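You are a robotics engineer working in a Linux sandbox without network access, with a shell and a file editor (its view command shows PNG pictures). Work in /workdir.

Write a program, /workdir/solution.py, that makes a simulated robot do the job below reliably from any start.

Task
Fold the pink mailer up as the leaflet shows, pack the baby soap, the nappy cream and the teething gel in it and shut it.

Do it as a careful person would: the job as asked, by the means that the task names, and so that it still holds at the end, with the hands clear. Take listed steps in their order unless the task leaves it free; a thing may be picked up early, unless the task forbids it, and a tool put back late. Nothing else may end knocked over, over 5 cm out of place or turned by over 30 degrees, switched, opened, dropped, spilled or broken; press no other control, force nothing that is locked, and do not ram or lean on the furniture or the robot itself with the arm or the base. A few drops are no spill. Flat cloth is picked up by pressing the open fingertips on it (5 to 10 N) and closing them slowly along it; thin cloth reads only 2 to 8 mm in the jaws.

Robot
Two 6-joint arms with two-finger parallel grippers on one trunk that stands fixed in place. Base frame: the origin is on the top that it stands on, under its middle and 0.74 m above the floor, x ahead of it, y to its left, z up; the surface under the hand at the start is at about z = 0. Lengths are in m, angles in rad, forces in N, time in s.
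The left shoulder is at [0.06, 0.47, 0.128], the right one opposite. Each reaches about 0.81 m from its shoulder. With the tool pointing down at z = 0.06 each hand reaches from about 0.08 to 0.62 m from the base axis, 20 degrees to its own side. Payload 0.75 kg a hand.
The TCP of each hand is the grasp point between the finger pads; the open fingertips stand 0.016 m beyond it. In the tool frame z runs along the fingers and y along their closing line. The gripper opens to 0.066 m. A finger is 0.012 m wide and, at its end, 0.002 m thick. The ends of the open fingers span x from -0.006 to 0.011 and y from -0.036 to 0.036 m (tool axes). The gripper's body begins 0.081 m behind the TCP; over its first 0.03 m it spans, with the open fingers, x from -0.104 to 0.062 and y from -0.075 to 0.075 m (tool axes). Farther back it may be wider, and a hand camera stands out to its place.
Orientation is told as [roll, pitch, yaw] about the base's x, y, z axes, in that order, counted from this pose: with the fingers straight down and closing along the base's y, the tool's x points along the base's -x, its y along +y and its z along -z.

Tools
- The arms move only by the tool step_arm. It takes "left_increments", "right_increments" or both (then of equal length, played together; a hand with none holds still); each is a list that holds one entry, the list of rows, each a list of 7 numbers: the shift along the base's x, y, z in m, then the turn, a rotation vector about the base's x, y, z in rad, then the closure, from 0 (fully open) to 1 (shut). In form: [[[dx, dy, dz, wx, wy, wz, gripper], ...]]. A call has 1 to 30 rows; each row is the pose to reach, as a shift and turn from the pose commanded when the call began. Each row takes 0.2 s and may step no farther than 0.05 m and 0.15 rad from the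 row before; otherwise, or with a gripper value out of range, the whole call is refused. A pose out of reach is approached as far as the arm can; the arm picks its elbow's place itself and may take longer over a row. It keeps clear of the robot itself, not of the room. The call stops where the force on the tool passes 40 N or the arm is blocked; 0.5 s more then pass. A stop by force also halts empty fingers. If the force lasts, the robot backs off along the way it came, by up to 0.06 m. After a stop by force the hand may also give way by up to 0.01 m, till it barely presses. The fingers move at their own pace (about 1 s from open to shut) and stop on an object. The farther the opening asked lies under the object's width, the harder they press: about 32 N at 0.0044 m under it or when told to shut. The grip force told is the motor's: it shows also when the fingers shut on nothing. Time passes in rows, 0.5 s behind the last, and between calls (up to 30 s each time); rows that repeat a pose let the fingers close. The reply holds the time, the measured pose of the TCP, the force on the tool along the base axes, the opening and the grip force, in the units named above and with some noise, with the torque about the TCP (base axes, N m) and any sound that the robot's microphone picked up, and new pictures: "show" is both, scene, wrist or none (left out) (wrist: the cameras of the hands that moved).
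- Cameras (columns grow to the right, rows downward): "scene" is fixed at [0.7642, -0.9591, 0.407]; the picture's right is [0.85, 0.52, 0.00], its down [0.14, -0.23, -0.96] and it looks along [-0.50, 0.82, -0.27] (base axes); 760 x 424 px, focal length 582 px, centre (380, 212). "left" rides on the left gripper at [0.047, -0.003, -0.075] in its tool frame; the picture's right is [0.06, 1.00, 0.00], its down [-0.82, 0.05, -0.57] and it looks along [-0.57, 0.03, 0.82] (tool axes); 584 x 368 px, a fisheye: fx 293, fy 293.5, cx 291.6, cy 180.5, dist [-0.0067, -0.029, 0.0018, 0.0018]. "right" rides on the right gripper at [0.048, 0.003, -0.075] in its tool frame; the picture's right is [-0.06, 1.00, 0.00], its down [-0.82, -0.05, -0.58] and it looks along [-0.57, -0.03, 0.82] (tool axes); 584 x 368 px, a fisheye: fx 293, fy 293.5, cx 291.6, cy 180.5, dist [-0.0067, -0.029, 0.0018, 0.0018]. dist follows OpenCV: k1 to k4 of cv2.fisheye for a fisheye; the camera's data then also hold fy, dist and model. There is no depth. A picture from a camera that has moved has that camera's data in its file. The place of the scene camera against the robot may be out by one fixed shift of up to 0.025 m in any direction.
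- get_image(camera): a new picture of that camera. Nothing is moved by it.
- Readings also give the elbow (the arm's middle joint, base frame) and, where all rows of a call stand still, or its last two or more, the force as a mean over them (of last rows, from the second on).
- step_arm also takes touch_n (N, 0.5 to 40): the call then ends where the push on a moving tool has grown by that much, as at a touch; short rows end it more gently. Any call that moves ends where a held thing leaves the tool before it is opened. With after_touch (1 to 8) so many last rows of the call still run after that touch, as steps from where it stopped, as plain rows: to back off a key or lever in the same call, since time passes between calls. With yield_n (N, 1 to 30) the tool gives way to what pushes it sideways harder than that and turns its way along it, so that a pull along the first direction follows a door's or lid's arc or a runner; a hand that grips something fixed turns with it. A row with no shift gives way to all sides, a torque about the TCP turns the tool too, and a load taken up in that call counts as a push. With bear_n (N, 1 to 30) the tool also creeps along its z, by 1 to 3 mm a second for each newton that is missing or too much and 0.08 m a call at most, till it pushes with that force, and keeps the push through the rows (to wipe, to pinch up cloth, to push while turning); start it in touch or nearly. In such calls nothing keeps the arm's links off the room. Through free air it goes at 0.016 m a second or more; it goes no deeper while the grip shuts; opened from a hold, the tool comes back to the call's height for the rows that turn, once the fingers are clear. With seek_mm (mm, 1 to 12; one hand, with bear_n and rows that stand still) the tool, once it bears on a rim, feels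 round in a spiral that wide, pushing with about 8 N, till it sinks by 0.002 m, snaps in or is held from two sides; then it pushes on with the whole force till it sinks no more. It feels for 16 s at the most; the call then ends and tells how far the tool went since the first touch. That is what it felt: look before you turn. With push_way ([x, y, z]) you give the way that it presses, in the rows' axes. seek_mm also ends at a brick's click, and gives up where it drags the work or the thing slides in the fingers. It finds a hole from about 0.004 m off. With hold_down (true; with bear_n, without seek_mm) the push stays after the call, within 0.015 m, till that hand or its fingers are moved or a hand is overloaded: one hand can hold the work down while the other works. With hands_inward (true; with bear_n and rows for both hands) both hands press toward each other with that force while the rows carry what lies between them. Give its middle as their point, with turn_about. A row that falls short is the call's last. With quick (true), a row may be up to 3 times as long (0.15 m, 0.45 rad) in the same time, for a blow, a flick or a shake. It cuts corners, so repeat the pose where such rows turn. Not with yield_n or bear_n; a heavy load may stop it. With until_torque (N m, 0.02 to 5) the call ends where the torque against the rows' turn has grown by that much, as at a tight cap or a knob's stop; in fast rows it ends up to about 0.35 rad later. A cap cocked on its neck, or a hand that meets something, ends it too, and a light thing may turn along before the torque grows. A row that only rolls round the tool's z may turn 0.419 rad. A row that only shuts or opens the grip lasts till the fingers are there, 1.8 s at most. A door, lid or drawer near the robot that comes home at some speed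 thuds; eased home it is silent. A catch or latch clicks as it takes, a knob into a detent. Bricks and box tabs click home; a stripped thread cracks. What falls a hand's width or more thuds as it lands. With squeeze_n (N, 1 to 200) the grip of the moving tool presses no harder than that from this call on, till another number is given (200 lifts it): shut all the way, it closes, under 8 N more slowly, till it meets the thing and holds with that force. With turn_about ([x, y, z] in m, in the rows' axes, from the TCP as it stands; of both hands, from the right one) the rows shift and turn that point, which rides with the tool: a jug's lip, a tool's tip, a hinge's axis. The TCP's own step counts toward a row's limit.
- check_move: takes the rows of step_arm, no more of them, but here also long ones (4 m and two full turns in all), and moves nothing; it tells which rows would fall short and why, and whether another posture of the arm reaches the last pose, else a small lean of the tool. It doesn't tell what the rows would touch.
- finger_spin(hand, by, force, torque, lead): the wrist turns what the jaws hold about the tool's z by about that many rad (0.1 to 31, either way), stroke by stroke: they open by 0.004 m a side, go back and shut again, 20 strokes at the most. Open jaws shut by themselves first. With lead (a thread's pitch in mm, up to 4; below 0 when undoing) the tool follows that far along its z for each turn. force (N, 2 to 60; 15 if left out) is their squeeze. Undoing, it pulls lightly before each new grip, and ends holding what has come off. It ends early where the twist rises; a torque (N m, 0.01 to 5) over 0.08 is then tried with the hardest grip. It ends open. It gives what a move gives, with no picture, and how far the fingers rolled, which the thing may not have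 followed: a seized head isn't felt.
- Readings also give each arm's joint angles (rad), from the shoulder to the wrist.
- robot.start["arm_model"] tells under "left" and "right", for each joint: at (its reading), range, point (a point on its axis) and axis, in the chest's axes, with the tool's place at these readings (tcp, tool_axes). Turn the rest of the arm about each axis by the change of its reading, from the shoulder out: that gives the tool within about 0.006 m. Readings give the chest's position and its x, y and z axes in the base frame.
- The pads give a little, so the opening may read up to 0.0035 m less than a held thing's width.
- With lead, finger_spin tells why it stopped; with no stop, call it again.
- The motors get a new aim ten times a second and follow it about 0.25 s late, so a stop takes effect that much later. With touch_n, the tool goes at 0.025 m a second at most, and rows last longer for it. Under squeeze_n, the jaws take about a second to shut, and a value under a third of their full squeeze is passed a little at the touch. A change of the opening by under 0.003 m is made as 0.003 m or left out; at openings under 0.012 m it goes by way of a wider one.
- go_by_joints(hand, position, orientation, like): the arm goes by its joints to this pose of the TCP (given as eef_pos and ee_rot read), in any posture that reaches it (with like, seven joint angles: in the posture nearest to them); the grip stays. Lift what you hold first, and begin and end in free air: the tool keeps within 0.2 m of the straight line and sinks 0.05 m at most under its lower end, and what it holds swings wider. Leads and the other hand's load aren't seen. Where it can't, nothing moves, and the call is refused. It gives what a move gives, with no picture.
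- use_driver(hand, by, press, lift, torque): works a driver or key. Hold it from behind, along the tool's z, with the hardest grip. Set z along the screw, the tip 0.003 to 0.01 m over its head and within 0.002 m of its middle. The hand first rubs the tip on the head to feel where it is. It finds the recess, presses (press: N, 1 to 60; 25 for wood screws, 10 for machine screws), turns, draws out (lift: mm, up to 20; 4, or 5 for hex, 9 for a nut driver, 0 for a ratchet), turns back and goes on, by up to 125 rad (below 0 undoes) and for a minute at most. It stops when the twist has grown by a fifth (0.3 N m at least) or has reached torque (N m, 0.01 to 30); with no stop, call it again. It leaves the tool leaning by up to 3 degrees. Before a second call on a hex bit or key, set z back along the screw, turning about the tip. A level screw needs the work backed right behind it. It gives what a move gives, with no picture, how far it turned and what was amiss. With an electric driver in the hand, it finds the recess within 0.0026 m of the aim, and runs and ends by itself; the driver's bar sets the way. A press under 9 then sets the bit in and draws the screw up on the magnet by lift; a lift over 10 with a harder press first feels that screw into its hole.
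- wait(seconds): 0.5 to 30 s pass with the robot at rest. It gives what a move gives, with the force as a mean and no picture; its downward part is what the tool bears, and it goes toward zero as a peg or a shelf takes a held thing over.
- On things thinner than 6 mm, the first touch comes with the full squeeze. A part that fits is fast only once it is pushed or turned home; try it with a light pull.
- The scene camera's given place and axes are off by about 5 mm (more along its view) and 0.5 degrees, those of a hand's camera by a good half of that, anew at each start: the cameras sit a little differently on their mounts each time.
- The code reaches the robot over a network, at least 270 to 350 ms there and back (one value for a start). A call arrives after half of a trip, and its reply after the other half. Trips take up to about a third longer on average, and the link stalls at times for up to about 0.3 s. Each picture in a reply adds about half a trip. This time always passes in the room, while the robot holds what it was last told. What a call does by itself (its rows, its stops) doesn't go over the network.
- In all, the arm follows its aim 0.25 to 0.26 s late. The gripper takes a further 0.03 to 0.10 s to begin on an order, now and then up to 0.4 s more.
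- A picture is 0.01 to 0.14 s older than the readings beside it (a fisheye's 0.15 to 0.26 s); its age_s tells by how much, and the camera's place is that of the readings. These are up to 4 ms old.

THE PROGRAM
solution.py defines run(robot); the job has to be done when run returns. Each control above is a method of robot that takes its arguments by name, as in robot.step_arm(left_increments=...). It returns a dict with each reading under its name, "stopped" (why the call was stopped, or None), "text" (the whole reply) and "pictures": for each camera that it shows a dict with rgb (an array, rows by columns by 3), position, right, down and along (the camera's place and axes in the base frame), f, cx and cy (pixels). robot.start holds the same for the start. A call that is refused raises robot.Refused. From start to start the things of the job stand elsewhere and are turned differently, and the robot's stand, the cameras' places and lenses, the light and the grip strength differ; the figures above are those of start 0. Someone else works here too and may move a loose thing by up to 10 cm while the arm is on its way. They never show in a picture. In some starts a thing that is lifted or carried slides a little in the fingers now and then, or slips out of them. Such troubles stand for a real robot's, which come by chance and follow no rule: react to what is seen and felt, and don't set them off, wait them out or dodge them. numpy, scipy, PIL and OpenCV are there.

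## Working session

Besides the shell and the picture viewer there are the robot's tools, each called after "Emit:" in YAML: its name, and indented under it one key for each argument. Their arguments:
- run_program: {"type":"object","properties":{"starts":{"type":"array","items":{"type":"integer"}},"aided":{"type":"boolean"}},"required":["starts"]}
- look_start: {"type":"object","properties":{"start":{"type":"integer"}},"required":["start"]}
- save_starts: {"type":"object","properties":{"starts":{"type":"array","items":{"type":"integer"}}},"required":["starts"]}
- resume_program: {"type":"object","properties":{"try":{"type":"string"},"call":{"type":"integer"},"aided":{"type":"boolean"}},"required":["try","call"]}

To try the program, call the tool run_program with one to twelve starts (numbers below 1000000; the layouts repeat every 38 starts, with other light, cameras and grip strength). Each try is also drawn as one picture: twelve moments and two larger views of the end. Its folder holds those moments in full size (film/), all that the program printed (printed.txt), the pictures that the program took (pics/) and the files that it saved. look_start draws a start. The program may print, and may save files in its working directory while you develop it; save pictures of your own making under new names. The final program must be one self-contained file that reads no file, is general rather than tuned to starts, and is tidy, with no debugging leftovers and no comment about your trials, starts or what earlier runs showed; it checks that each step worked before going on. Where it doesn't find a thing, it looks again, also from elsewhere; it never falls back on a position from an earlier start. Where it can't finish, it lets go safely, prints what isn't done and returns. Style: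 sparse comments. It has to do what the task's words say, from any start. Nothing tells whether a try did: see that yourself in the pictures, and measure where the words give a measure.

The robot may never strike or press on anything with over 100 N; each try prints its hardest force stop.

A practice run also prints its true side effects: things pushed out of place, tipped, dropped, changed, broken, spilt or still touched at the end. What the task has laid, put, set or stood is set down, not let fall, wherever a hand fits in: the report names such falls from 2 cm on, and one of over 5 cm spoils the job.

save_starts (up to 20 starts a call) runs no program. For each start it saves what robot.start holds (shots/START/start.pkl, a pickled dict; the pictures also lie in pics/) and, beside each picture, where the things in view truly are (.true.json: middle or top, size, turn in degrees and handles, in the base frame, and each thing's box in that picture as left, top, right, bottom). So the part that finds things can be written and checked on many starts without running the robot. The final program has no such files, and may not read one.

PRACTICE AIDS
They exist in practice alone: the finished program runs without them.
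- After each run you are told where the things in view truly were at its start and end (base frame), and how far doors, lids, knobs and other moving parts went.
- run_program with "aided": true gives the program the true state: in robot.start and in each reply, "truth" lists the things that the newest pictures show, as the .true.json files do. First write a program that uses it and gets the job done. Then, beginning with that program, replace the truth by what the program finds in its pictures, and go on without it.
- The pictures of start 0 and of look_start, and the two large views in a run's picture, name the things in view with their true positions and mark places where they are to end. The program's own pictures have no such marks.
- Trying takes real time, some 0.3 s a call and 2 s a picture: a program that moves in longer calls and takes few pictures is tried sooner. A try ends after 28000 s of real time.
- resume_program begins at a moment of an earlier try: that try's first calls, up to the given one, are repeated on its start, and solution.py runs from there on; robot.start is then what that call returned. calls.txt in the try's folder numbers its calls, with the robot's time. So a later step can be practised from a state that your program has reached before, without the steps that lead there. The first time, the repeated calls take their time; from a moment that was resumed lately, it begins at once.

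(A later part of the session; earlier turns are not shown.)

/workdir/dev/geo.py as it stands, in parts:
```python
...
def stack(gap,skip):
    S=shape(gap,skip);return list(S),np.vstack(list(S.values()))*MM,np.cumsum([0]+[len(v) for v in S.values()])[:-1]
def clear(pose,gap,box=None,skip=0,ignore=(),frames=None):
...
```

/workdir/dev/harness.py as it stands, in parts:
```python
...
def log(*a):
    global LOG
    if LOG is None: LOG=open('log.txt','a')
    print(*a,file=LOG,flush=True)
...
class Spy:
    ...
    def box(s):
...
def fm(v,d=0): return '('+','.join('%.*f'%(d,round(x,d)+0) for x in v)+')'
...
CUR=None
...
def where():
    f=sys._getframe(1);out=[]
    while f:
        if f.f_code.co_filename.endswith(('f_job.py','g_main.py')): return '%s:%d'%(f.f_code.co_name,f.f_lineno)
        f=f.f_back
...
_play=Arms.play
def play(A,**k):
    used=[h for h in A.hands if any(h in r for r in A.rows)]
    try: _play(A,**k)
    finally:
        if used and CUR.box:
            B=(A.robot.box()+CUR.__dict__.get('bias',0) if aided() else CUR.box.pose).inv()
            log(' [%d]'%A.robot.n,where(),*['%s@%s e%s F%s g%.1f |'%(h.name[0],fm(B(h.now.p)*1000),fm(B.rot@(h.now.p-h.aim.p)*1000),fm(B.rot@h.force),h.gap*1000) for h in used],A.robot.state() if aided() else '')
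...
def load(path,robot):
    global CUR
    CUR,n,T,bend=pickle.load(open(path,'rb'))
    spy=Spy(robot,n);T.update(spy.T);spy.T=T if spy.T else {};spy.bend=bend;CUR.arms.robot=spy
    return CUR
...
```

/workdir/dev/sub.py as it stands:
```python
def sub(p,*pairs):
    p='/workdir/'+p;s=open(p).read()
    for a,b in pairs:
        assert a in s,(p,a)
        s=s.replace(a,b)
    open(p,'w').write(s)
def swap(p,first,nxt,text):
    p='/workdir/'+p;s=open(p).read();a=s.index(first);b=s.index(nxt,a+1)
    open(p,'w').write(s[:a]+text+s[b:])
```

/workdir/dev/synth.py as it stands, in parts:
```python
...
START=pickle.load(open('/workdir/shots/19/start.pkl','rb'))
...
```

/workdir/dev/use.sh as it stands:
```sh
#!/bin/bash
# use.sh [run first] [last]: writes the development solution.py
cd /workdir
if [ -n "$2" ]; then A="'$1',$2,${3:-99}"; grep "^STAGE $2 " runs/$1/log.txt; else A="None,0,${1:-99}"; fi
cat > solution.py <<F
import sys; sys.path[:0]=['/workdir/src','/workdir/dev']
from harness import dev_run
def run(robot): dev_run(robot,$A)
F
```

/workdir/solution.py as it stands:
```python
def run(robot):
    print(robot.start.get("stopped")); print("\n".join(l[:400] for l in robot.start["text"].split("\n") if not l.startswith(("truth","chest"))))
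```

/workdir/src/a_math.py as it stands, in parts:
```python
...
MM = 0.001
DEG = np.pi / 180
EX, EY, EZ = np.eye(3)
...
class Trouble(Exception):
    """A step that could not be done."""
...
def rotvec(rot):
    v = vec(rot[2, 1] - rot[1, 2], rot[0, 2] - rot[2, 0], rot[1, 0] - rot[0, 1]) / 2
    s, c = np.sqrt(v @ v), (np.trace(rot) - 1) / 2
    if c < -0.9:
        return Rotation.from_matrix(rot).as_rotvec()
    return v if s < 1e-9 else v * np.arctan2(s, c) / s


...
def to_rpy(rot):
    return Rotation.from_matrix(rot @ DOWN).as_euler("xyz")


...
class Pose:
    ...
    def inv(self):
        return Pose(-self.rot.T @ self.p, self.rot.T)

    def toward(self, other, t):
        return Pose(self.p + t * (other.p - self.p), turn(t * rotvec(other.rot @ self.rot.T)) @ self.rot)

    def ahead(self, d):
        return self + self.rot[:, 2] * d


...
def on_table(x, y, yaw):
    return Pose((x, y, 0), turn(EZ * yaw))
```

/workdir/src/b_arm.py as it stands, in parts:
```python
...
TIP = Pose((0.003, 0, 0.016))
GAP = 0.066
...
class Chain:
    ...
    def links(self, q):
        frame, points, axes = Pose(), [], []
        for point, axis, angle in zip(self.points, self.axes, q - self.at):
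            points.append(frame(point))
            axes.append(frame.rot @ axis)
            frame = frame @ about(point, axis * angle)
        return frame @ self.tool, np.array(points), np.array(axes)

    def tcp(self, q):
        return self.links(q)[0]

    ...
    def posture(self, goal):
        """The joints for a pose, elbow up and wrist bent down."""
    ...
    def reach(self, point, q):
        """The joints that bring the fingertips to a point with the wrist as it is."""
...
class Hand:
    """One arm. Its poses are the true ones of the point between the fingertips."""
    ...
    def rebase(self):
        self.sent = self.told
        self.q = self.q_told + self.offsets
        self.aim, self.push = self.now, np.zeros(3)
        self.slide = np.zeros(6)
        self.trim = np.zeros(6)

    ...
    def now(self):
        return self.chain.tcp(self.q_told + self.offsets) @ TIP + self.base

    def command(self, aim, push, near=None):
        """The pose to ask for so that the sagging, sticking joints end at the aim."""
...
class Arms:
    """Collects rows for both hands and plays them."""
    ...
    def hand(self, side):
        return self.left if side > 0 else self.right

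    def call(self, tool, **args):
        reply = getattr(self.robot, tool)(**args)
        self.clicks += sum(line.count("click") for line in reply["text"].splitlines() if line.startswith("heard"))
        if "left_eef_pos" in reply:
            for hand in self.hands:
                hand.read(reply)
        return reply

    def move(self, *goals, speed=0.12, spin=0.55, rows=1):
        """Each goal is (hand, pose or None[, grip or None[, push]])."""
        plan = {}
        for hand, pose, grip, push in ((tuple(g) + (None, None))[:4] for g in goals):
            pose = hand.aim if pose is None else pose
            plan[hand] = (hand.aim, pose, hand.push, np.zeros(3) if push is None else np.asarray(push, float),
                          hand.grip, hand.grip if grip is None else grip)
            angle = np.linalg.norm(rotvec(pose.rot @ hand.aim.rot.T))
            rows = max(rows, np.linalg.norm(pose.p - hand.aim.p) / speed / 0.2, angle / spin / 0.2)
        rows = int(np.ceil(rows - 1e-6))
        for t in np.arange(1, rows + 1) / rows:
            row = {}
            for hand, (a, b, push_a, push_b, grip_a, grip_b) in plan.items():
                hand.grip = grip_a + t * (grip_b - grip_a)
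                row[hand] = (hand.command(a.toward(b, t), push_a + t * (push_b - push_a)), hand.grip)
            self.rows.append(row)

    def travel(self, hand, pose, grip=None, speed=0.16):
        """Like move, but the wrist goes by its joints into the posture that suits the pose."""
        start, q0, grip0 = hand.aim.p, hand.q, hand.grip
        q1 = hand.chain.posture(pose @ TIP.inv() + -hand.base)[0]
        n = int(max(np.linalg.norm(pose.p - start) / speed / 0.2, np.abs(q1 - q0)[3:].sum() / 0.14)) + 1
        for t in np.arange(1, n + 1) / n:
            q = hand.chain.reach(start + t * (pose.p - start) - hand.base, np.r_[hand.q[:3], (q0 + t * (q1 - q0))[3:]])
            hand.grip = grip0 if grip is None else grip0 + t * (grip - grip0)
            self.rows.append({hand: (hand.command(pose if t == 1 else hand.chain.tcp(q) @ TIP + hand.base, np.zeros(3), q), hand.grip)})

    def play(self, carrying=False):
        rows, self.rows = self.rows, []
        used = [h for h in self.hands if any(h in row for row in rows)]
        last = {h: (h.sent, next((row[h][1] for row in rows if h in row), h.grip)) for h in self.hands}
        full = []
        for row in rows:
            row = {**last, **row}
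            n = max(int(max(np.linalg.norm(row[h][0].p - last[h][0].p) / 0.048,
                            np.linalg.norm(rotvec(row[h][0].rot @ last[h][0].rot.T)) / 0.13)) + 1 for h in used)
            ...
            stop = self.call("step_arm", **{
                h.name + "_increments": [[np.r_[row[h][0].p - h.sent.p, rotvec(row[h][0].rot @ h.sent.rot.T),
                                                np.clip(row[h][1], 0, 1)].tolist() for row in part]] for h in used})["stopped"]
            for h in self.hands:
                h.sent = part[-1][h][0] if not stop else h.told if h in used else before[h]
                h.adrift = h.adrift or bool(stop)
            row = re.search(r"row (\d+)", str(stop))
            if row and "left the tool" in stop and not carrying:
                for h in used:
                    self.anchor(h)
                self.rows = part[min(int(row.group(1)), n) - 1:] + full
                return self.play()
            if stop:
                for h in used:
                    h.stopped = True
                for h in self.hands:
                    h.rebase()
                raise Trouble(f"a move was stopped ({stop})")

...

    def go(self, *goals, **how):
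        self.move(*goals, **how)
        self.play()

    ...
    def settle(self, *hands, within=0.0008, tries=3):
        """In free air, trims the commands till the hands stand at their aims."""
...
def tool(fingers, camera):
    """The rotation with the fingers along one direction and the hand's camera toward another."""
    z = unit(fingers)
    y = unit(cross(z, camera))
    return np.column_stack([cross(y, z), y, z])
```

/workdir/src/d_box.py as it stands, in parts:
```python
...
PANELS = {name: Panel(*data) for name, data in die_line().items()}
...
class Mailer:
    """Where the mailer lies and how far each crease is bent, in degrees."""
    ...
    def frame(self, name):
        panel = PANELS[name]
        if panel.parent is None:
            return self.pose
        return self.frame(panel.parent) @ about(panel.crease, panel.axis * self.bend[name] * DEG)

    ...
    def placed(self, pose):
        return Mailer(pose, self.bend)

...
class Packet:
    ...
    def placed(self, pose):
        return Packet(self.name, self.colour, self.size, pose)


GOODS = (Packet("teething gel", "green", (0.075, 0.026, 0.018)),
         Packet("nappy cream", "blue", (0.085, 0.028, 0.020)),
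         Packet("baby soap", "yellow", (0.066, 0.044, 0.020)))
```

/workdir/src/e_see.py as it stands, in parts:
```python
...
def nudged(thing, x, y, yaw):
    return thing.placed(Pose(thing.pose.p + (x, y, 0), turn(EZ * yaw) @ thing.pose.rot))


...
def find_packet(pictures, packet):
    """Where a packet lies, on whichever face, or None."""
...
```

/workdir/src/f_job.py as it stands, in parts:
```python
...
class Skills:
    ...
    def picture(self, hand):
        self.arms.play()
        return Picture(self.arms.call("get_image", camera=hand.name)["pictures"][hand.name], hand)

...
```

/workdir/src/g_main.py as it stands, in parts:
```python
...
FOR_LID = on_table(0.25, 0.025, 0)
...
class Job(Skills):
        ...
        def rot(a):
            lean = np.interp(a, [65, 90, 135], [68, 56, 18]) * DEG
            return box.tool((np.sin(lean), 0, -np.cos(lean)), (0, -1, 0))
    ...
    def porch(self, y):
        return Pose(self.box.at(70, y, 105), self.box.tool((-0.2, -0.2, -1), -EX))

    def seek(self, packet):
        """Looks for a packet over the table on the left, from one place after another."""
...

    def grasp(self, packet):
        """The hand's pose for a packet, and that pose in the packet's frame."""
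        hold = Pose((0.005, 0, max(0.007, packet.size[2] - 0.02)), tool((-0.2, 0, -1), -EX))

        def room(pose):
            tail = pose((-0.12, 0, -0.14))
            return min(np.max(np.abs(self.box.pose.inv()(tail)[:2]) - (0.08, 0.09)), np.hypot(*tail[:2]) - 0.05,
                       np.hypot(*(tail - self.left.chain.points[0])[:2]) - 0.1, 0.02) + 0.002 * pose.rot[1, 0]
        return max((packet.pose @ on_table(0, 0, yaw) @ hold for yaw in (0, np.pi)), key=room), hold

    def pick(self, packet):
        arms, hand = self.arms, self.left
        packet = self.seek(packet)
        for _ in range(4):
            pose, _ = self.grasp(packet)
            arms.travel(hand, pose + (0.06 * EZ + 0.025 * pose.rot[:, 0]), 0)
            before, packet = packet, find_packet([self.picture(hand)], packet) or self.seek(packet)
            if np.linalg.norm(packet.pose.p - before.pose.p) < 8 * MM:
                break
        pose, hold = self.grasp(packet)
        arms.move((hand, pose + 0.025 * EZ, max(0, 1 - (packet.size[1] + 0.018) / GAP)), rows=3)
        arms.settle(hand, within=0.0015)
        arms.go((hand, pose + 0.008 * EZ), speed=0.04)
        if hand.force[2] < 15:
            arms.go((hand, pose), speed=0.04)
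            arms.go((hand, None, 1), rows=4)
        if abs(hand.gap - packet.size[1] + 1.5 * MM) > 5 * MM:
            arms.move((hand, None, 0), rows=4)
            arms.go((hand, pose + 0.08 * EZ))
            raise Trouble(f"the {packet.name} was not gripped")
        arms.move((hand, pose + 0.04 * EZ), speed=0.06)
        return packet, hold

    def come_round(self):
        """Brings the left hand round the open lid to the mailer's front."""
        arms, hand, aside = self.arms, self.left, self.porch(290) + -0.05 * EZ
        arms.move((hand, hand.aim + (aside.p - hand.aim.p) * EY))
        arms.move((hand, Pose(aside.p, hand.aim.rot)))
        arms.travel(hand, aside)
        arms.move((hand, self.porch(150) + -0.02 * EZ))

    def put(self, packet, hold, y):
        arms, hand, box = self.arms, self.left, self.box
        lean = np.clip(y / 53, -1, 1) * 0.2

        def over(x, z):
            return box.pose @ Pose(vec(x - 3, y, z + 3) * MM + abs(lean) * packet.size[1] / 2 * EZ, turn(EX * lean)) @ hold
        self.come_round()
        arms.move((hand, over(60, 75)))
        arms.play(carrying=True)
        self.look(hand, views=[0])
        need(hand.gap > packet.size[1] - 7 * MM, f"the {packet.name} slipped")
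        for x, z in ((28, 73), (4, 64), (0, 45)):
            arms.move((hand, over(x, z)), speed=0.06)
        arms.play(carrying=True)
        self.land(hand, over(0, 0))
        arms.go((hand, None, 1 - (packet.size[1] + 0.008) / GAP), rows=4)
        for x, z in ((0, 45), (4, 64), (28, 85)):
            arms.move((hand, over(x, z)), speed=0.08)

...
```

Emit:
resume_program:
  try: "058_start41"
  call: 551

```text
start 41: the program ran to its end; ended at 976 s after 0 calls; force stops 0; side effects: none; picture: runs/059_start41/film.png
truly, at the start (base frame, m): pink mailer middle [0.205, -0.008, 0.002], turned 81.0 degrees; baby soap middle [0.161, 0.293, 0.014], turned 104.0 degrees; pink mailer inside top [0.201, -0.007, 0.003], turned 81.0 degrees; nappy cream middle [0.081, 0.273, 0.014], turned 104.0 degrees; teething gel middle [0.004, 0.253, 0.013], turned 104.0 degrees; pink mailer right inner wall middle [0.238, 0.186, 0.002], turned to 0.0 degrees (shut 90.0, open 0.0); gift tray middle [0.081, 0.273, 0.006], turned 104.0 degrees; pink mailer right wall top middle [0.232, 0.153, 0.002], turned to 0.0 degrees (shut 90.0, open 0.0); pink mailer left inner wall middle [0.173, -0.201, 0.002], turned to 0.0 degrees (shut 90.0, open 0.0); pink mailer left front ear middle [0.27, -0.14, 0.002], turned to -0.0 degrees (shut 90.0, open 0.0); pink mailer right outer wall middle [0.227, 0.12, 0.002], turned to -0.0 degrees (shut 90.0, open 0.0); pink mailer left wall top middle [0.179, -0.168, 0.002], turned to 0.0 degrees (shut 90.0, open 0.0); pink mailer right front ear middle [0.31, 0.097, 0.002], turned to -0.0 degrees (shut 90.0, open 0.0); pink mailer right back ear middle [0.141, 0.125, 0.002], turned to 0.0 degrees (shut 90.0, open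 0.0); pink mailer left outer wall middle [0.184, -0.135, 0.002], turned to -0.0 degrees (shut 90.0, open 0.0)
truly, at the end (base frame, m): pink mailer middle [0.258, 0.034, 0.002], turned 89.0 degrees; baby soap middle [0.161, 0.293, 0.014], turned 104.0 degrees; pink mailer inside top [0.254, 0.034, 0.003], turned 89.0 degrees; nappy cream middle [0.081, 0.273, 0.014], turned 104.0 degrees; teething gel middle [0.004, 0.253, 0.013], turned 104.0 degrees; pink mailer right lid wing middle [0.222, 0.121, 0.119], turned to 91.7 degrees (shut 90.0, open 0.0); pink mailer left lid wing middle [0.219, -0.051, 0.119], turned to 93.2 degrees (shut 90.0, open 0.0); pink mailer right wall top middle [0.259, 0.129, 0.062], turned to 95.0 degrees (shut 90.0, open 0.0); pink mailer right outer wall middle [0.259, 0.132, 0.032], turned to 89.6 degrees (shut 90.0, open 0.0); pink mailer right front ear middle [0.291, 0.128, 0.031], turned to 89.5 degrees (shut 90.0, open 0.0); pink mailer left wall top middle [0.256, -0.061, 0.063], turned to 81.2 degrees (shut 90.0, open 0.0); pink mailer right inner wall middle [0.259, 0.126, 0.032], turned to 85.0 degrees (shut 90.0, open 0.0); pink mailer right back ear middle [0.227, 0.13, 0.031], turned to 89.5 degrees (shut 90.0, open 0.0); pink mailer tuck flap middle [0.218, 0.035, 0.189], turned to 53.1 degrees (shut 90.0, open 0.0); pink mailer left outer wall middle [0.256, -0.065, 0.032], turned to 89.6 degrees (shut 90.0, open 0.0); pink mailer left back ear middle [0.224, -0.061, 0.031], turned to 89.5 degrees (shut 90.0, open 0.0)
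truly, parts that move: pink mailer right inner wall turns from 90 (shut) to 0 (open) degrees: 0 at the start, 0 to 101 on the way, 85 at the end; pink mailer right wall top turns from 90 (shut) to 0 (open) degrees: 0 at the start, -0.7 to 99 on the way, 95 at the end; pink mailer left inner wall turns from 90 (shut) to 0 (open) degrees: 0 at the start, -0.1 to 101.6 on the way, 98.1 at the end; pink mailer left front ear turns from 90 (shut) to 0 (open) degrees: -0 at the start, -69.9 to 172 on the way, 89.5 at the end; pink mailer right outer wall turns from 90 (shut) to 0 (open) degrees: -0 at the start, -2.7 to 90.5 on the way, 89.6 at the end; pink mailer left wall top turns from 90 (shut) to 0 (open) degrees: 0 at the start, -0.6 to 98.5 on the way, 81.2 at the end; pink mailer right front ear turns from 90 (shut) to 0 (open) degrees: -0 at the start, -69.9 to 172 on the way, 89.5 at the end; pink mailer right back ear turns from 90 (shut) to 0 (open) degrees: 0 at the start, -38.3 to 172 on the way, 89.5 at the end
None
clock: 976.3
left_eef_pos: [0.2788, 0.1841, 0.157]
left_ee_rot: [0.007, -0.669, -1.574]
left_contact_force: [-0.7, -0.4, -2.4]
left_torque: [-0.04, -0.03, 0.04]
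left_finger_gap: 0.0529
left_gripper_force: 0.1
left_joint angles: [0.641, -0.208, 0.0, 2.19, 0.714, 0.853, -1.328]
left_elbow: [0.0572, 0.4719, 0.4339]
right_eef_pos: [0.224, -0.1277, 0.1899]
right_ee_rot: [-1.044, -0.395, 2.484]
right_contact_force: [1.0, 0.9, -1.0]
right_torque: [-0.01, 0.03, -0.02]
right_finger_gap: 0.0659
right_gripper_force: 0.1
right_joint angles: [1.117, -0.393, 0.0, 2.468, -0.539, -0.026, -0.592]
right_elbow: [0.034, -0.524, 0.4279]
right hand out of reach, approached as far as the arm can: row 1 (row 1: the arm can't take that pose from this posture; short by 0.013 m and 0.035 rad)
left joints allow a turn about the tool's z of: [1.745, -4.363]
right joints allow a turn about the tool's z of: [4.189, -3.142]
```

```bash
cd /workdir; python3 - <<'E'
import json,glob,numpy as np
for f in sorted(glob.glob('runs/058_start41/pics/*.json')):
    if 588<=int(f.split('/')[-1][:3])<=612: j=json.load(open(f));print(f.split('/')[-1],np.round(j['position'],3),np.round(j['right'],2),np.round(j['along'],2))
E
```

```text
589_right.json [ 0.225 -0.226  0.194] [-0.99  0.11  0.06] [ 0.09  0.97 -0.23]
590_left.json [0.274 0.212 0.11 ] [ 1.    0.05 -0.03] [ 0.04 -0.96 -0.29]
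602_right.json [ 0.227 -0.214  0.202] [-0.62 -0.16 -0.77] [-0.1   0.99 -0.12]
603_left.json [0.273 0.21  0.11 ] [ 1.    0.05 -0.04] [ 0.04 -0.96 -0.28]
607_left.json [0.249 0.108 0.207] [ 0.94  0.17 -0.3 ] [ 0.03 -0.91 -0.42]
608_right.json [ 0.229 -0.216  0.205] [-0.61 -0.16 -0.77] [-0.09  0.99 -0.13]
610_left.json [0.208 0.324 0.261] [ 0.88  0.24 -0.41] [-0.04 -0.83 -0.56]
612_left.json [0.106 0.325 0.264] [ 0.88  0.24 -0.41] [-0.03 -0.83 -0.56]
```

```bash
cd /workdir && grep -h -o -E "(left|right) hand out of reach.*" runs/0*/log.txt runs/0*/printed.txt | cut -c1-260 | sort | uniq -c | sort -rn | head -12; grep -l "out of reach" runs/0*/log.txt | tr '\n' ' '; grep -h -o -E "stopped in row.*" runs/0*/log.txt runs/0*/printed.txt | sed -E 's/[0-9.]+/N/g' | cut -c1-200 | sort | uniq -c | sort -rn | head; grep -h -E "^   \[" runs/0[45]*/log.txt | sed -E 's/[0-9.]+/N/g' | cut -c1-120 | sort | uniq -c | sort -rn | head -12
```

```text
      1 right hand out of reach, approached as far as the arm can: row 7 (row 7: the arm would meet the robot's body; short by 0.004 m and 0.0 rad)
      1 right hand out of reach, approached as far as the arm can: row 1 (row 1: the arm would meet the robot's body; short by 0.01 m and 0.017 rad)
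      1 right hand out of reach, approached as far as the arm can: row 1 (row 1: the arm can't take that pose from this posture; short by 0.013 m and 0.035 rad)
      1 right hand out of reach, approached as far as the arm can: row 1 (row 1: the arm can't take that pose from this posture; short by 0.0 m and 0.052 rad)
runs/028_start19/log.txt runs/053_start7/log.txt      16 stopped in row N (right hand): the force on the tool passed its limit at N N (the readings are from after the stop); the commanded pose is now the measured one
     10 stopped in row N (right hand): the held thing left the tool; the commanded pose is now the measured one
      3 stopped in row N (left hand): the held thing left the tool; the commanded pose is now the measured one
      2 stopped in row N (right hand): the force on the tool passed its limit at N N (the readings are from after the stop); the commanded pose is now the measured one)
      1 stopped in row N (left hand): the force on the tool passed its limit at N N (the readings are from after the stop); the commanded pose is now the measured one)
      1 stopped in row N (left hand): the force on the tool passed its limit at N N (the readings are from after the stop); the commanded pose is now the measured one
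     23    [N] heard: click, click
     22    [N] stops so far: N, the hardest at N N
      7    [N] stopped in row N (right hand): the held thing left the tool; the commanded pose is now the measured one
      3    [N] stopped in row N (left hand): the held thing left the tool; the commanded pose is now the measured one
      2    [N] stopped in row N (right hand): the force on the tool passed its limit at N N (the readings are from after the sto
      2    [N] right hand out of reach, approached as far as the arm can: row N (row N: the arm would meet the robot's body; sho
      1    [N] stopped in row N (left hand): the force on the tool passed its limit at N N (the readings are from after the stop
```

```bash
cd /workdir && for r in 028_start19 053_start7; do grep -A2 -B1 "out of reach" runs/$r/log.txt | cut -c1-130; done; grep -E "^(54[6-9]|55[0-6]) " runs/058_start41/calls.txt | tr '\n' ';'; sed -n 30,93p src/a_math.py
```

```text
[122] squeeze r@(12,-84,43) e(3.9,11.0,21.1) F(-6,-1,33) g33.0 | box(304,-98,2) y11.4 B=66 be+=63 be-=90 F=61 fe+=62 fe-=90 i-=114
   [124] right hand out of reach, approached as far as the arm can: row 1 (row 1: the arm can't take that pose from this posture; 
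[124] open r@(12,-84,43) e(4.0,11.0,21.4) F(0,-1,0) g33.1 | box(304,-98,2) y11.4 B=67 be+=63 be-=90 F=61 fe+=62 fe-=90 i-=114 o-=9
   [125] stopped in row 3 (right hand): the held thing left the tool; the commanded pose is now the measured one
LOOK[203] lift_wing r 0.89 0.8 (290,-111) y6.7 w-=1 err(-1.5,-0.6,0.7) t-=0/5
   [204] right hand out of reach, approached as far as the arm can: row 7 (row 7: the arm would meet the robot's body; short by 0.
 [204] land:59 r@(-176,-128,40) e(0,-1,20) F(1,-1,1) g39.8 | box(287,-111,2) y6.1 
   [205] right hand out of reach, approached as far as the arm can: row 1 (row 1: the arm would meet the robot's body; short by 0.
 [205] land:59 r@(-176,-128,40) e(0,-1,19) F(1,0,1) g39.8 | box(287,-111,2) y6.1 
 [206] land:59 r@(-176,-128,40) e(0,-1,19) F(0,-2,1) g39.8 | box(287,-111,2) y6.1 
546 968.4 s step_arm;547 970.6 s step_arm;548 971.0 s get_image;549 971.5 s get_image;550 974.6 s step_arm;551 976.3 s step_arm;552 979.3 s step_arm;553 979.7 s get_image;554 980.2 s get_image;555 986.4 s step_arm;556 986.8 s get_image;    a, b = np.asarray(a), np.asarray(b)
    return a[..., [1, 2, 0]] * b[..., [2, 0, 1]] - a[..., [2, 0, 1]] * b[..., [1, 2, 0]]


def turn(w):
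    t = np.sqrt(w[0] ** 2 + w[1] ** 2 + w[2] ** 2)
    if t < 1e-12:
        return np.eye(3)
    x, y, z = w[0] / t, w[1] / t, w[2] / t
    k = np.array([[0, -z, y], [z, 0, -x], [-y, x, 0]])
    return np.eye(3) + np.sin(t) * k + (1 - np.cos(t)) * k @ k


def rotvec(rot):
    v = vec(rot[2, 1] - rot[1, 2], rot[0, 2] - rot[2, 0], rot[1, 0] - rot[0, 1]) / 2
    s, c = np.sqrt(v @ v), (np.trace(rot) - 1) / 2
    if c < -0.9:
        return Rotation.from_matrix(rot).as_rotvec()
    return v if s < 1e-9 else v * np.arctan2(s, c) / s


def from_rpy(rpy):
    return Rotation.from_euler("xyz", rpy).as_matrix() @ DOWN


def to_rpy(rot):
    return Rotation.from_matrix(rot @ DOWN).as_euler("xyz")


def wrap(a):
    return (a + np.pi) % (2 * np.pi) - np.pi


class Pose:
    def __init__(self, p=(0, 0, 0), rot=None):
        self.p = np.array(p, float)
        self.rot = np.eye(3) if rot is None else rot

    def __matmul__(self, other):
        return Pose(self.p + self.rot @ other.p, self.rot @ other.rot)

    def __call__(self, points):
        return np.asarray(points) @ self.rot.T + self.p

    def __add__(self, shift):
        return Pose(self.p + shift, self.rot)

    def inv(self):
        return Pose(-self.rot.T @ self.p, self.rot.T)

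    def toward(self, other, t):
        return Pose(self.p + t * (other.p - self.p), turn(t * rotvec(other.rot @ self.rot.T)) @ self.rot)

    def ahead(self, d):
        return self + self.rot[:, 2] * d


def about(point, w):
    rot = turn(w)
    return Pose(point - rot @ point, rot)


def on_table(x, y, yaw):
    return Pose((x, y, 0), turn(EZ * yaw))
```

```bash
cd /workdir && python3 - <<'E'
import sys;sys.path.insert(0,'dev')
from sub import *
swap('src/b_arm.py','    def play(self','    def go(self','''    def filled(self, rows):
        """The rows with an entry for both hands in each, in steps that the robot accepts."""
        last = {h: (h.sent, next((row[h][1] for row in rows if h in row), h.grip), h.q_told) for h in self.hands}
        for row in rows:
            row = {**last, **row}
            n = max(int(max(np.linalg.norm(row[h][0].p - last[h][0].p) / 0.048, angle(row[h][0], last[h][0]) / 0.13)) + 1 for h in row)
            for k in range(1, n + 1):
                yield {h: (last[h][0].toward(row[h][0], k / n), *row[h][1:]) for h in row}
            last = row

    def play(self, carrying=False, retries=5):
        used = [h for h in self.hands if any(h in row for row in self.rows)]
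        rows, self.rows = list(self.filled(self.rows)), []
        while rows:
            n = 1
            while n < min(30, len(rows)) and all(angle(rows[n][h][0], h.sent) < 1.6 for h in used):
                n += 1
            before = {h: h.told for h in self.hands}
            reply = self.call("step_arm", **{
                h.name + "_increments": [[np.r_[row[h][0].p - h.sent.p, rotvec(row[h][0].rot @ h.sent.rot.T),
                                                np.clip(row[h][1], 0, 1)].tolist() for row in rows[:n]]] for h in used})
            why = reply["stopped"] or "".join(re.findall("out of reach.*", reply["text"]))
            for h in self.hands:
                if h in used:
                    h.sent, h.adrift = (h.told, True) if why else (rows[n - 1][h][0], h.adrift)
                elif reply["stopped"]:
                    h.sent, h.adrift = before[h], True
            if why:
                done = min([n] + [int(k) for k in re.findall(r"row (\\d+)", why)]) - 1
                if retries and self.resume(rows[done:], used, why, carrying):
                    return self.play(carrying, retries - 1)
                for h in self.hands:
                    h.stopped = h.stopped or h in used
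                    if h.adrift:
                        h.rebase()
                raise Trouble(f"a move was stopped ({why})")
            rows = rows[n:]

    def resume(self, rows, hands, why, carrying):
        """Goes on after a harmless stop; a stretched wrist gets past that place by its joints."""
        if "posture" in why:
            rows = rows[min(2, len(rows) - 1):]
            for h in hands:
                h.sent = rows[0][h][0]
        elif carrying or "left the tool" not in why:
            return False
        try:
            for h in hands:
                self.anchor(h, rows[0][h][2])
        except self.robot.Refused:
            return False
        self.rows = rows
        return True

    def anchor(self, hand, like=None):
        """After a stop the pose that the robot aims at is unknown; a move by the joints sets it anew."""
        self.play()
        if hand.adrift:
            self.call("go_by_joints", hand=hand.name, position=hand.sent.p.tolist(), orientation=to_rpy(hand.sent.rot).tolist(),
                      like=np.insert(hand.q_told if like is None else like, 2, 0).tolist())
            hand.adrift = False

''')
sub('src/b_arm.py',
('''            angle = np.linalg.norm(rotvec(pose.rot @ hand.aim.rot.T))
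            rows = max(rows, np.linalg.norm(pose.p - hand.aim.p) / speed / 0.2, angle / spin / 0.2)''','''            rows = max(rows, np.linalg.norm(pose.p - hand.aim.p) / speed / 0.2, angle(pose, hand.aim) / spin / 0.2)'''),
('push_a + t * (push_b - push_a)), hand.grip)','push_a + t * (push_b - push_a)), hand.grip, hand.q)'),
('''            self.rows.append({hand: (hand.command(pose if t == 1 else hand.chain.tcp(q) @ TIP + hand.base, np.zeros(3), q), hand.grip)})''',
'''            aim = pose if t == 1 else hand.chain.tcp(q) @ TIP + hand.base
            self.rows.append({hand: (hand.command(aim, np.zeros(3), q), hand.grip, hand.q)})'''),
('''        for point, axis, angle in zip(self.points, self.axes, q - self.at):''','''        for point, axis, change in zip(self.points, self.axes, q - self.at):'''),('about(point, axis * angle)','about(point, axis * change)'))
sub('src/a_math.py',('def about(point','''def angle(a, b):
    return np.linalg.norm(rotvec(a.rot @ b.rot.T))


def about(point'''))
E
grep -n "angle" src/*.py | grep -v "^src/b_arm" | cut -c1-140
```

```text
src/a_math.py:87:def angle(a, b):
src/d_box.py:82:    def spot(self, name, angle, out, along=0.0, inside=0.0):
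src/d_box.py:84:        panel, frame = PANELS[name], self.bent({name: angle}).frame(name)
src/e_see.py:181:    """Fits the mailer to the pictures, as the first one's hand sees it. The loose creases may be at any angle.
src/f_job.py:12:def arc(radius, angle):
src/f_job.py:13:    return vec(98.3, 1.5) + radius * vec(np.cos(angle * DEG), np.sin(angle * DEG))
src/f_job.py:22:    """What the hands can do to the card. Lengths on the mailer are in mm, its angles in degrees."""
src/f_job.py:165:        def behind(angle, force):
src/f_job.py:166:            point, _, normal = box.spot(name, angle, 52, along, -1.5)
src/f_job.py:167:            jaws = rot(angle)[:, 1]
src/f_job.py:168:            pose = Pose(point + jaws * np.sign(jaws @ normal) * gap / 2, rot(angle)) if gap else touching(point, normal, ro
```

```bash
cd /workdir && python3 - <<'E'
import sys;sys.path.insert(0,'dev')
from sub import *
sub('src/a_math.py',('def angle(a, b)','def twist(a, b)'))
sub('src/b_arm.py',(' angle(',' twist('),('(angle(','(twist('),
('''                    h.stopped = h.stopped or h in used
                    if h.adrift:
                        h.rebase()''','''                    if h in used or reply["stopped"]:
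                        h.stopped = h.stopped or h in used
                        h.rebase()'''))
swap('src/g_main.py','    def grasp(self','    def put(self','''    def grasp(self, packet):
        """The hand's pose for a packet, and that pose in the packet's frame."""
        chain, hold = self.left.chain, Pose((0.005, 0, max(0.007, packet.size[2] - 0.02)), tool((-0.2, 0, -1), -EX))

        def room(pose):
            tail, (q, miss) = pose((-0.12, 0, -0.14)), chain.posture(pose @ TIP.inv())
            return min(np.max(np.abs(self.box.pose.inv()(tail)[:2]) - (0.08, 0.09)), np.hypot(*tail[:2]) - 0.05,
                       np.hypot(*(tail - chain.points[0])[:2]) - 0.1, 0.02) - miss - 0.002 * abs(q[5])
        return max((packet.pose @ on_table(0, 0, yaw) @ hold for yaw in (0, np.pi)), key=room), hold

    def pick(self, packet):
        arms, hand = self.arms, self.left
        packet = self.seek(packet)
        for _ in range(4):
            pose, _ = self.grasp(packet)
            arms.travel(hand, pose + (0.06 * EZ + 0.025 * pose.rot[:, 0]), 0)
            before, packet = packet, find_packet([self.picture(hand)], packet) or self.seek(packet)
            if np.linalg.norm(packet.pose.p - before.pose.p) < 8 * MM:
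                break
        pose, hold = self.grasp(packet)
        arms.travel(hand, pose + 0.025 * EZ, max(0, 1 - (packet.size[1] + 0.018) / GAP), 0.08)
        arms.settle(hand, within=0.0015)
        for z in (0.009, 0):
            arms.go((hand, pose + z * EZ), speed=0.04)
            if hand.force[2] > 7 and hand.now.p[2] > hand.aim.p[2] + 3 * MM:
                break
        else:
            arms.go((hand, None, 1), rows=4)
            seen = find_packet([self.picture(hand)], packet) or packet
            if abs(hand.gap - packet.size[1] + 1.5 * MM) < 5 * MM and np.linalg.norm(seen.pose.p - packet.pose.p) < 9 * MM:
                arms.move((hand, pose + 0.04 * EZ), speed=0.06)
                return packet, hold
        arms.move((hand, None, 0), rows=4)
        arms.go((hand, pose + 0.08 * EZ))
        raise Trouble(f"the {packet.name} was not gripped")

    def come_round(self):
        """Brings the left hand round the open lid to the mailer's front."""
        arms, hand = self.arms, self.left
        arms.travel(hand, hand.aim + max(0, self.porch(230).p[1] - hand.aim.p[1]) * EY)
        arms.travel(hand, self.porch(270) + -0.05 * EZ, speed=0.1)
        arms.move((hand, self.porch(150) + -0.02 * EZ))

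''')
sub('dev/harness.py',("        if used and CUR.box:","""        for h in used:
            if np.abs(h.q-h.q_told).max()>0.6: log('TROUBLE flip',where(),h.name,fm(h.q,1),fm(h.q_told,1))
        if used and CUR.box:"""),('def play(A,**k):','def play(A,*a,**k):'),('_play(A,**k)','_play(A,*a,**k)'))
E
cat > dev/fuzz_pack.py <<'E'
"""Reach and clearance of the pick and the way to the box for many places of the goods."""
import sys; sys.path[:0]=['/workdir/src','/workdir/dev']
from synth import *
import geo,g_main,f_job
from g_main import *
class R: start=START
rng=np.random.default_rng(int(sys.argv[1]));wild=len(sys.argv)>2
Arms.play=lambda s,*a,**k:setattr(s,'rows',[]);Arms.settle=lambda *a,**k:None;Job.picture=lambda *a:None
_c=Hand.command;W={}
def command(h,*g,**k):
    r=_c(h,*g,**k);f=sys._getframe(2).f_code.co_name
    c=geo.clear(h.aim,66*(1-h.grip),J.box,frames=FR);P=h.aim(geo.stack(60,0)[1])
    c['hand','base']=np.maximum(np.hypot(P[:,0]-.06,P[:,1]-.47)-np.where(P[:,2]<0.09,.1,.05),0).min()*1000
    c['wrist','near']=np.linalg.norm(h.aim.ahead(-0.216).p-h.chain.points[1])*1000-150
    for k,v in c.items():
        if v<8 and k!=('finger','table'): W[f,*k]=min(W.get((f,*k),99),round(v))
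    return r
Hand.command=command
for i in range(40):
    J=Job(R);J.box=Mailer(nudged(Mailer(FOR_LID),*rng.uniform(-1,1,3)*(.012,.012,.03)).pose,{**dict.fromkeys(PANELS,91),'floor':0,'lid':0,'tuck':47});FR={n:J.box.frame(n).inv() for n in PANELS}
    k=i%3;T=on_table(rng.uniform(.075,.155),rng.uniform(.24,.31),rng.uniform(-15,25)*DEG)
    g=GOODS[k].placed(T@on_table(0.08*(k-1),0,np.pi/2)+0.004*EZ)
    if wild: g=nudged(g,*rng.uniform(-1,1,3)*(.07,.07,float(sys.argv[2])))
    g_main.find_packet=lambda *a:g;J.left.gap=g.size[1]-0.001;J.left.force*=0
    J.arms.travel(J.left,J.porch(230)+0.05*EZ);W.clear();e=''
    try: J.pick(g);J.come_round()
    except Trouble as t: e=str(t)
    if e or W: print(k,(g.pose.p[:2]*1000).round(),round(rotvec(g.pose.rot)[2]/DEG),e,' '.join('%s:%s/%s=%d'%(*k,v) for k,v in W.items()))
E
python3 dev/fuzz_pack.py 0; echo; python3 dev/fuzz_pack.py 1 0.2; echo; python3 dev/fuzz_pack.py 2 1.5
```

```text
1 [146. 256.] 100  pick:bulk/lid=4 pick:bulk/wing+=5 go:bulk/lid=4 go:bulk/wing+=5 pick:bulk/tuck=8 come_round:bulk/lid=5 come_round:bulk/tuck=8 come_round:bulk/wing+=7
1 [127. 259.] 103  pick:bulk/wing+=6 go:bulk/wing+=6
1 [155. 262.] 82  come_round:bulk/wing+=7

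2 [205. 271.] 109  go:bulk/wing+=8 pick:bulk/wing+=8
0 [ 18. 202.] 104  pick:bulk/lid=1 pick:bulk/tuck=4 pick:bulk/wing+=6
0 [ 31. 185.] 103  pick:bulk/pole=4 go:bulk/pole=4
1 [105. 341.] 71  pick:hand/base=0 go:hand/base=8

2 [167. 384.] 101  pick:hand/base=0 go:hand/base=8
0 [ 44. 226.] -1  pick:bulk/tuck=2
1 [ 82. 198.] 29  pick:bulk/tuck=2
2 [231. 202.] 158  pick:rail/lid=7 pick:rail/tuck=6 pick:rail/wing+=0 go:rail/lid=8 go:rail/wing+=0 go:finger/outer+=7
0 [ 88. 209.] 112  pick:bulk/tuck=2 pick:bulk/lid=1 pick:bulk/wing+=3
0 [ 77. 323.] -177  pick:hand/base=0 go:hand/base=0 come_round:hand/base=4
1 [ 74. 187.] 22  pick:bulk/tuck=0
0 [ 42. 306.] 176  go:hand/base=5
2 [137. 251.] 101  pick:bulk/lid=0 pick:bulk/tuck=0 pick:bulk/wing+=0 go:bulk/lid=0 go:bulk/wing+=0 come_round:bulk/lid=6 come_round:bulk/wing+=5
```

```bash
cd /workdir && python3 dev/dry.py 11 12 | grep -v -E "^(LOOK|FIND)" | cut -c1-250 | tail; bash dev/use.sh
```

```text
STAGE 11 pack the goods call 322 clicks 0
STAGE 12 shut the lid call 388 clicks 0
    follow:409 r finger/tuck=1; follow still l finger/wing+=1; follow still l finger/lid=4; withdraw still r finger/lid=3; withdraw still r finger/tuck=2
DONE
```

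Emit:
run_program:
  starts: [41,8,9,10,11,12,14,15,16,17,18,19]
  aided: true

```text
start 41: the program ran to its end; ended at 1183 s after 657 calls; force stops 0; side effects: none; picture: runs/060_start41/film.png
truly, at the start (base frame, m): pink mailer middle [0.205, -0.008, 0.002], turned 81.0 degrees; baby soap middle [0.161, 0.293, 0.014], turned 104.0 degrees; pink mailer inside top [0.201, -0.007, 0.003], turned 81.0 degrees; nappy cream middle [0.081, 0.273, 0.014], turned 104.0 degrees; teething gel middle [0.004, 0.253, 0.013], turned 104.0 degrees; pink mailer right inner wall middle [0.238, 0.186, 0.002], turned to 0.0 degrees (shut 90.0, open 0.0); gift tray middle [0.081, 0.273, 0.006], turned 104.0 degrees; pink mailer right wall top middle [0.232, 0.153, 0.002], turned to 0.0 degrees (shut 90.0, open 0.0); pink mailer left inner wall middle [0.173, -0.201, 0.002], turned to 0.0 degrees (shut 90.0, open 0.0); pink mailer left front ear middle [0.27, -0.14, 0.002], turned to -0.0 degrees (shut 90.0, open 0.0); pink mailer right outer wall middle [0.227, 0.12, 0.002], turned to -0.0 degrees (shut 90.0, open 0.0); pink mailer left wall top middle [0.179, -0.168, 0.002], turned to 0.0 degrees (shut 90.0, open 0.0); pink mailer right front ear middle [0.31, 0.097, 0.002], turned to -0.0 degrees (shut 90.0, open 0.0); pink mailer right back ear middle [0.141, 0.125, 0.002], turned to 0.0 degrees (shut 90.0, open 0.0); pink mailer left outer wall middle [0.184, -0.135, 0.002], turned to -0.0 degrees (shut 90.0, open 0.0)
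truly, at the end (base frame, m): pink mailer middle [0.256, 0.034, 0.002], turned 90.0 degrees; pink mailer inside top [0.252, 0.034, 0.003], turned 90.0 degrees; pink mailer right wall top middle [0.256, 0.129, 0.062], turned to 94.9 degrees (shut 90.0, open 0.0); pink mailer right outer wall middle [0.256, 0.132, 0.032], turned to 89.6 degrees (shut 90.0, open 0.0); pink mailer right lid wing middle [0.255, 0.119, 0.038], turned to 93.7 degrees (shut 90.0, open 0.0); pink mailer right inner wall middle [0.256, 0.125, 0.032], turned to 84.4 degrees (shut 90.0, open 0.0); pink mailer left wall top middle [0.256, -0.062, 0.063], turned to 86.3 degrees (shut 90.0, open 0.0); pink mailer left outer wall middle [0.256, -0.065, 0.032], turned to 89.6 degrees (shut 90.0, open 0.0); pink mailer left inner wall middle [0.256, -0.058, 0.033], turned to 93.0 degrees (shut 90.0, open 0.0); pink mailer left lid wing middle [0.255, -0.052, 0.038], turned to 93.3 degrees (shut 90.0, open 0.0); pink mailer lid middle [0.256, 0.034, 0.06], turned to 91.2 degrees (shut 90.0, open 0.0); gift tray middle [0.081, 0.273, 0.006], turned 104.0 degrees; pink mailer front wall middle [0.313, 0.033, 0.032], turned to 89.2 degrees (shut 90.0, open 0.0); pink mailer tuck flap middle [0.31, 0.033, 0.031], turned to 88.3 degrees (shut 90.0, open 0.0); pink mailer back wall middle [0.2, 0.034, 0.032], turned to 91.2 degrees (shut 90.0, open 0.0)
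truly, parts that move: pink mailer right inner wall turns from 90 (shut) to 0 (open) degrees: 0 at the start, 0 to 101.2 on the way, 84.4 at the end; pink mailer right wall top turns from 90 (shut) to 0 (open) degrees: 0 at the start, -0.7 to 98.8 on the way, 94.9 at the end; pink mailer left inner wall turns from 90 (shut) to 0 (open) degrees: 0 at the start, 0 to 101.6 on the way, 93 at the end; pink mailer left front ear turns from 90 (shut) to 0 (open) degrees: -0 at the start, -70.2 to 172 on the way, 89.5 at the end; pink mailer right outer wall turns from 90 (shut) to 0 (open) degrees: -0 at the start, -1.7 to 90.6 on the way, 89.6 at the end; pink mailer left wall top turns from 90 (shut) to 0 (open) degrees: 0 at the start, -0.6 to 99.2 on the way, 86.3 at the end; pink mailer right front ear turns from 90 (shut) to 0 (open) degrees: -0 at the start, -70.2 to 172 on the way, 89.5 at the end; pink mailer right back ear turns from 90 (shut) to 0 (open) degrees: 0 at the start, -42.6 to 172 on the way, 89.5 at the end

start 8: the program ran to its end; ended at 1458 s after 872 calls; force stops 3, the hardest at 58 N; side effects: none; picture: runs/060_start8/film.png
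truly, at the start (base frame, m): pink mailer middle [0.194, -0.111, 0.002], turned 62.0 degrees; baby soap middle [0.164, 0.247, 0.014], turned 85.0 degrees; pink mailer inside top [0.19, -0.109, 0.003], turned 62.0 degrees; nappy cream middle [0.082, 0.253, 0.014], turned 85.0 degrees; teething gel middle [0.003, 0.26, 0.013], turned 85.0 degrees; pink mailer right wall top middle [0.271, 0.033, 0.002], turned to 0.0 degrees (shut 90.0, open 0.0); pink mailer right outer wall middle [0.255, 0.003, 0.002], turned to -0.0 degrees (shut 90.0, open 0.0); pink mailer right inner wall middle [0.287, 0.062, 0.002], turned to 0.0 degrees (shut 90.0, open 0.0); pink mailer right front ear middle [0.326, -0.046, 0.002], turned to -0.0 degrees (shut 90.0, open 0.0); pink mailer right back ear middle [0.175, 0.036, 0.002], turned to 0.0 degrees (shut 90.0, open 0.0); pink mailer front wall middle [0.27, -0.152, 0.002], turned to 0.0 degrees (shut 90.0, open 0.0); pink mailer back wall middle [0.117, -0.069, 0.002], turned to -0.0 degrees (shut 90.0, open 0.0); pink mailer right lid wing middle [0.093, 0.068, 0.002], turned to 0.0 degrees (shut 90.0, open 0.0); pink mailer lid middle [0.042, -0.029, 0.002], turned to -0.0 degrees (shut 90.0, open 0.0); pink mailer left front ear middle [0.212, -0.257, 0.002], turned to -0.0 degrees (shut 90.0, open 0.0); pink mailer left outer wall middle [0.133, -0.224, 0.002], turned to -0.0 degrees (shut 90.0, open 0.0)
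truly, at the end (base frame, m): pink mailer middle [0.244, 0.019, 0.002], turned 89.0 degrees; pink mailer inside top [0.24, 0.019, 0.003], turned 89.0 degrees; pink mailer right wall top middle [0.246, 0.114, 0.063], turned to 80.9 degrees (shut 90.0, open 0.0); pink mailer right outer wall middle [0.246, 0.117, 0.032], turned to 89.6 degrees (shut 90.0, open 0.0); pink mailer right inner wall middle [0.246, 0.11, 0.034], turned to 98.4 degrees (shut 90.0, open 0.0); pink mailer right lid wing middle [0.245, 0.105, 0.038], turned to 93.7 degrees (shut 90.0, open 0.0); pink mailer left wall top middle [0.242, -0.076, 0.062], turned to 92.2 degrees (shut 90.0, open 0.0); pink mailer left outer wall middle [0.242, -0.08, 0.032], turned to 89.6 degrees (shut 90.0, open 0.0); pink mailer left inner wall middle [0.242, -0.072, 0.032], turned to 87.1 degrees (shut 90.0, open 0.0); pink mailer left lid wing middle [0.241, -0.067, 0.038], turned to 93.3 degrees (shut 90.0, open 0.0); gift tray middle [0.082, 0.253, 0.006], turned 85.0 degrees; pink mailer lid middle [0.244, 0.019, 0.06], turned to 91.2 degrees (shut 90.0, open 0.0); pink mailer front wall middle [0.301, 0.018, 0.032], turned to 89.2 degrees (shut 90.0, open 0.0); pink mailer tuck flap middle [0.298, 0.018, 0.031], turned to 88.4 degrees (shut 90.0, open 0.0); pink mailer back wall middle [0.188, 0.02, 0.032], turned to 91.2 degrees (shut 90.0, open 0.0)
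truly, parts that move: pink mailer right wall top turns from 90 (shut) to 0 (open) degrees: 0 at the start, -0.7 to 98.6 on the way, 80.9 at the end; pink mailer right outer wall turns from 90 (shut) to 0 (open) degrees: -0 at the start, -1.7 to 90.4 on the way, 89.6 at the end; pink mailer right inner wall turns from 90 (shut) to 0 (open) degrees: 0 at the start, 0 to 100.9 on the way, 98.4 at the end; pink mailer right front ear turns from 90 (shut) to 0 (open) degrees: -0 at the start, -66.6 to 172 on the way, 89.5 at the end; pink mailer right back ear turns from 90 (shut) to 0 (open) degrees: 0 at the start, -46.5 to 172 on the way, 89.5 at the end; pink mailer front wall turns from 90 (shut) to 0 (open) degrees: 0 at the start, 0 to 158.1 on the way, 89.2 at the end; pink mailer back wall turns from 90 (shut) to 0 (open) degrees: -0 at the start, -0.1 to 152.9 on the way, 91.2 at the end; pink mailer right lid wing turns from 90 (shut) to 0 (open) degrees: 0 at the start, 0 to 172 on the way, 93.7 at the end

start 9: the program ran to its end; ended at 1242 s after 683 calls; force stops 0; side effects: none; picture: runs/060_start9/film.png
truly, at the start (base frame, m): pink mailer middle [0.224, -0.022, 0.002], turned 113.0 degrees; baby soap middle [0.227, 0.272, 0.014], turned 93.0 degrees; pink mailer inside top [0.22, -0.024, 0.003], turned 113.0 degrees; nappy cream middle [0.145, 0.268, 0.014], turned 93.0 degrees; teething gel middle [0.065, 0.264, 0.013], turned 93.0 degrees; pink mailer left inner wall middle [0.301, -0.203, 0.002], turned to 0.0 degrees (shut 90.0, open 0.0); gift tray middle [0.145, 0.268, 0.006], turned 93.0 degrees; pink mailer left wall top middle [0.288, -0.172, 0.002], turned to 0.0 degrees (shut 90.0, open 0.0); pink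 mailer left outer wall middle [0.274, -0.141, 0.002], turned to -0.0 degrees (shut 90.0, open 0.0); pink mailer left back ear middle [0.192, -0.166, 0.002], turned to 0.0 degrees (shut 90.0, open 0.0); pink mailer left front ear middle [0.349, -0.099, 0.002], turned to -0.0 degrees (shut 90.0, open 0.0); pink mailer right inner wall middle [0.147, 0.158, 0.002], turned to 0.0 degrees (shut 90.0, open 0.0); pink mailer right front ear middle [0.255, 0.122, 0.002], turned to -0.0 degrees (shut 90.0, open 0.0)
truly, at the end (base frame, m): pink mailer middle [0.252, 0.034, 0.002], turned 90.0 degrees; pink mailer inside top [0.248, 0.034, 0.003], turned 90.0 degrees; pink mailer right wall top middle [0.251, 0.129, 0.062], turned to 93.6 degrees (shut 90.0, open 0.0); pink mailer right outer wall middle [0.251, 0.132, 0.032], turned to 89.6 degrees (shut 90.0, open 0.0); pink mailer right lid wing middle [0.251, 0.119, 0.038], turned to 93.6 degrees (shut 90.0, open 0.0); pink mailer right inner wall middle [0.251, 0.125, 0.032], turned to 85.7 degrees (shut 90.0, open 0.0); gift tray middle [0.145, 0.268, 0.006], turned 93.0 degrees; pink mailer left wall top middle [0.252, -0.061, 0.063], turned to 83.3 degrees (shut 90.0, open 0.0); pink mailer left outer wall middle [0.252, -0.065, 0.032], turned to 89.6 degrees (shut 90.0, open 0.0); pink mailer left inner wall middle [0.252, -0.058, 0.033], turned to 95.9 degrees (shut 90.0, open 0.0); pink mailer left lid wing middle [0.251, -0.052, 0.038], turned to 93.0 degrees (shut 90.0, open 0.0); pink mailer lid middle [0.251, 0.034, 0.06], turned to 91.2 degrees (shut 90.0, open 0.0); pink mailer front wall middle [0.308, 0.034, 0.032], turned to 89.1 degrees (shut 90.0, open 0.0); pink mailer tuck flap middle [0.305, 0.034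, 0.031], turned to 88.4 degrees (shut 90.0, open 0.0); pink mailer back wall middle [0.196, 0.034, 0.032], turned to 91.2 degrees (shut 90.0, open 0.0)
truly, parts that move: pink mailer left inner wall turns from 90 (shut) to 0 (open) degrees: 0 at the start, 0 to 101.9 on the way, 95.9 at the end; pink mailer left wall top turns from 90 (shut) to 0 (open) degrees: 0 at the start, -0.8 to 98.5 on the way, 83.3 at the end; pink mailer left outer wall turns from 90 (shut) to 0 (open) degrees: -0 at the start, -0.3 to 90.4 on the way, 89.6 at the end; pink mailer left back ear turns from 90 (shut) to 0 (open) degrees: 0 at the start, -40.3 to 172 on the way, 89.5 at the end; pink mailer left front ear turns from 90 (shut) to 0 (open) degrees: -0 at the start, -70.5 to 172 on the way, 89.5 at the end; pink mailer right inner wall turns from 90 (shut) to 0 (open) degrees: 0 at the start, 0 to 100.7 on the way, 85.7 at the end; pink mailer right front ear turns from 90 (shut) to 0 (open) degrees: -0 at the start, -70.5 to 172 on the way, 89.5 at the end; pink mailer right wall top turns from 90 (shut) to 0 (open) degrees: 0 at the start, -0.6 to 98.9 on the way, 93.6 at the end

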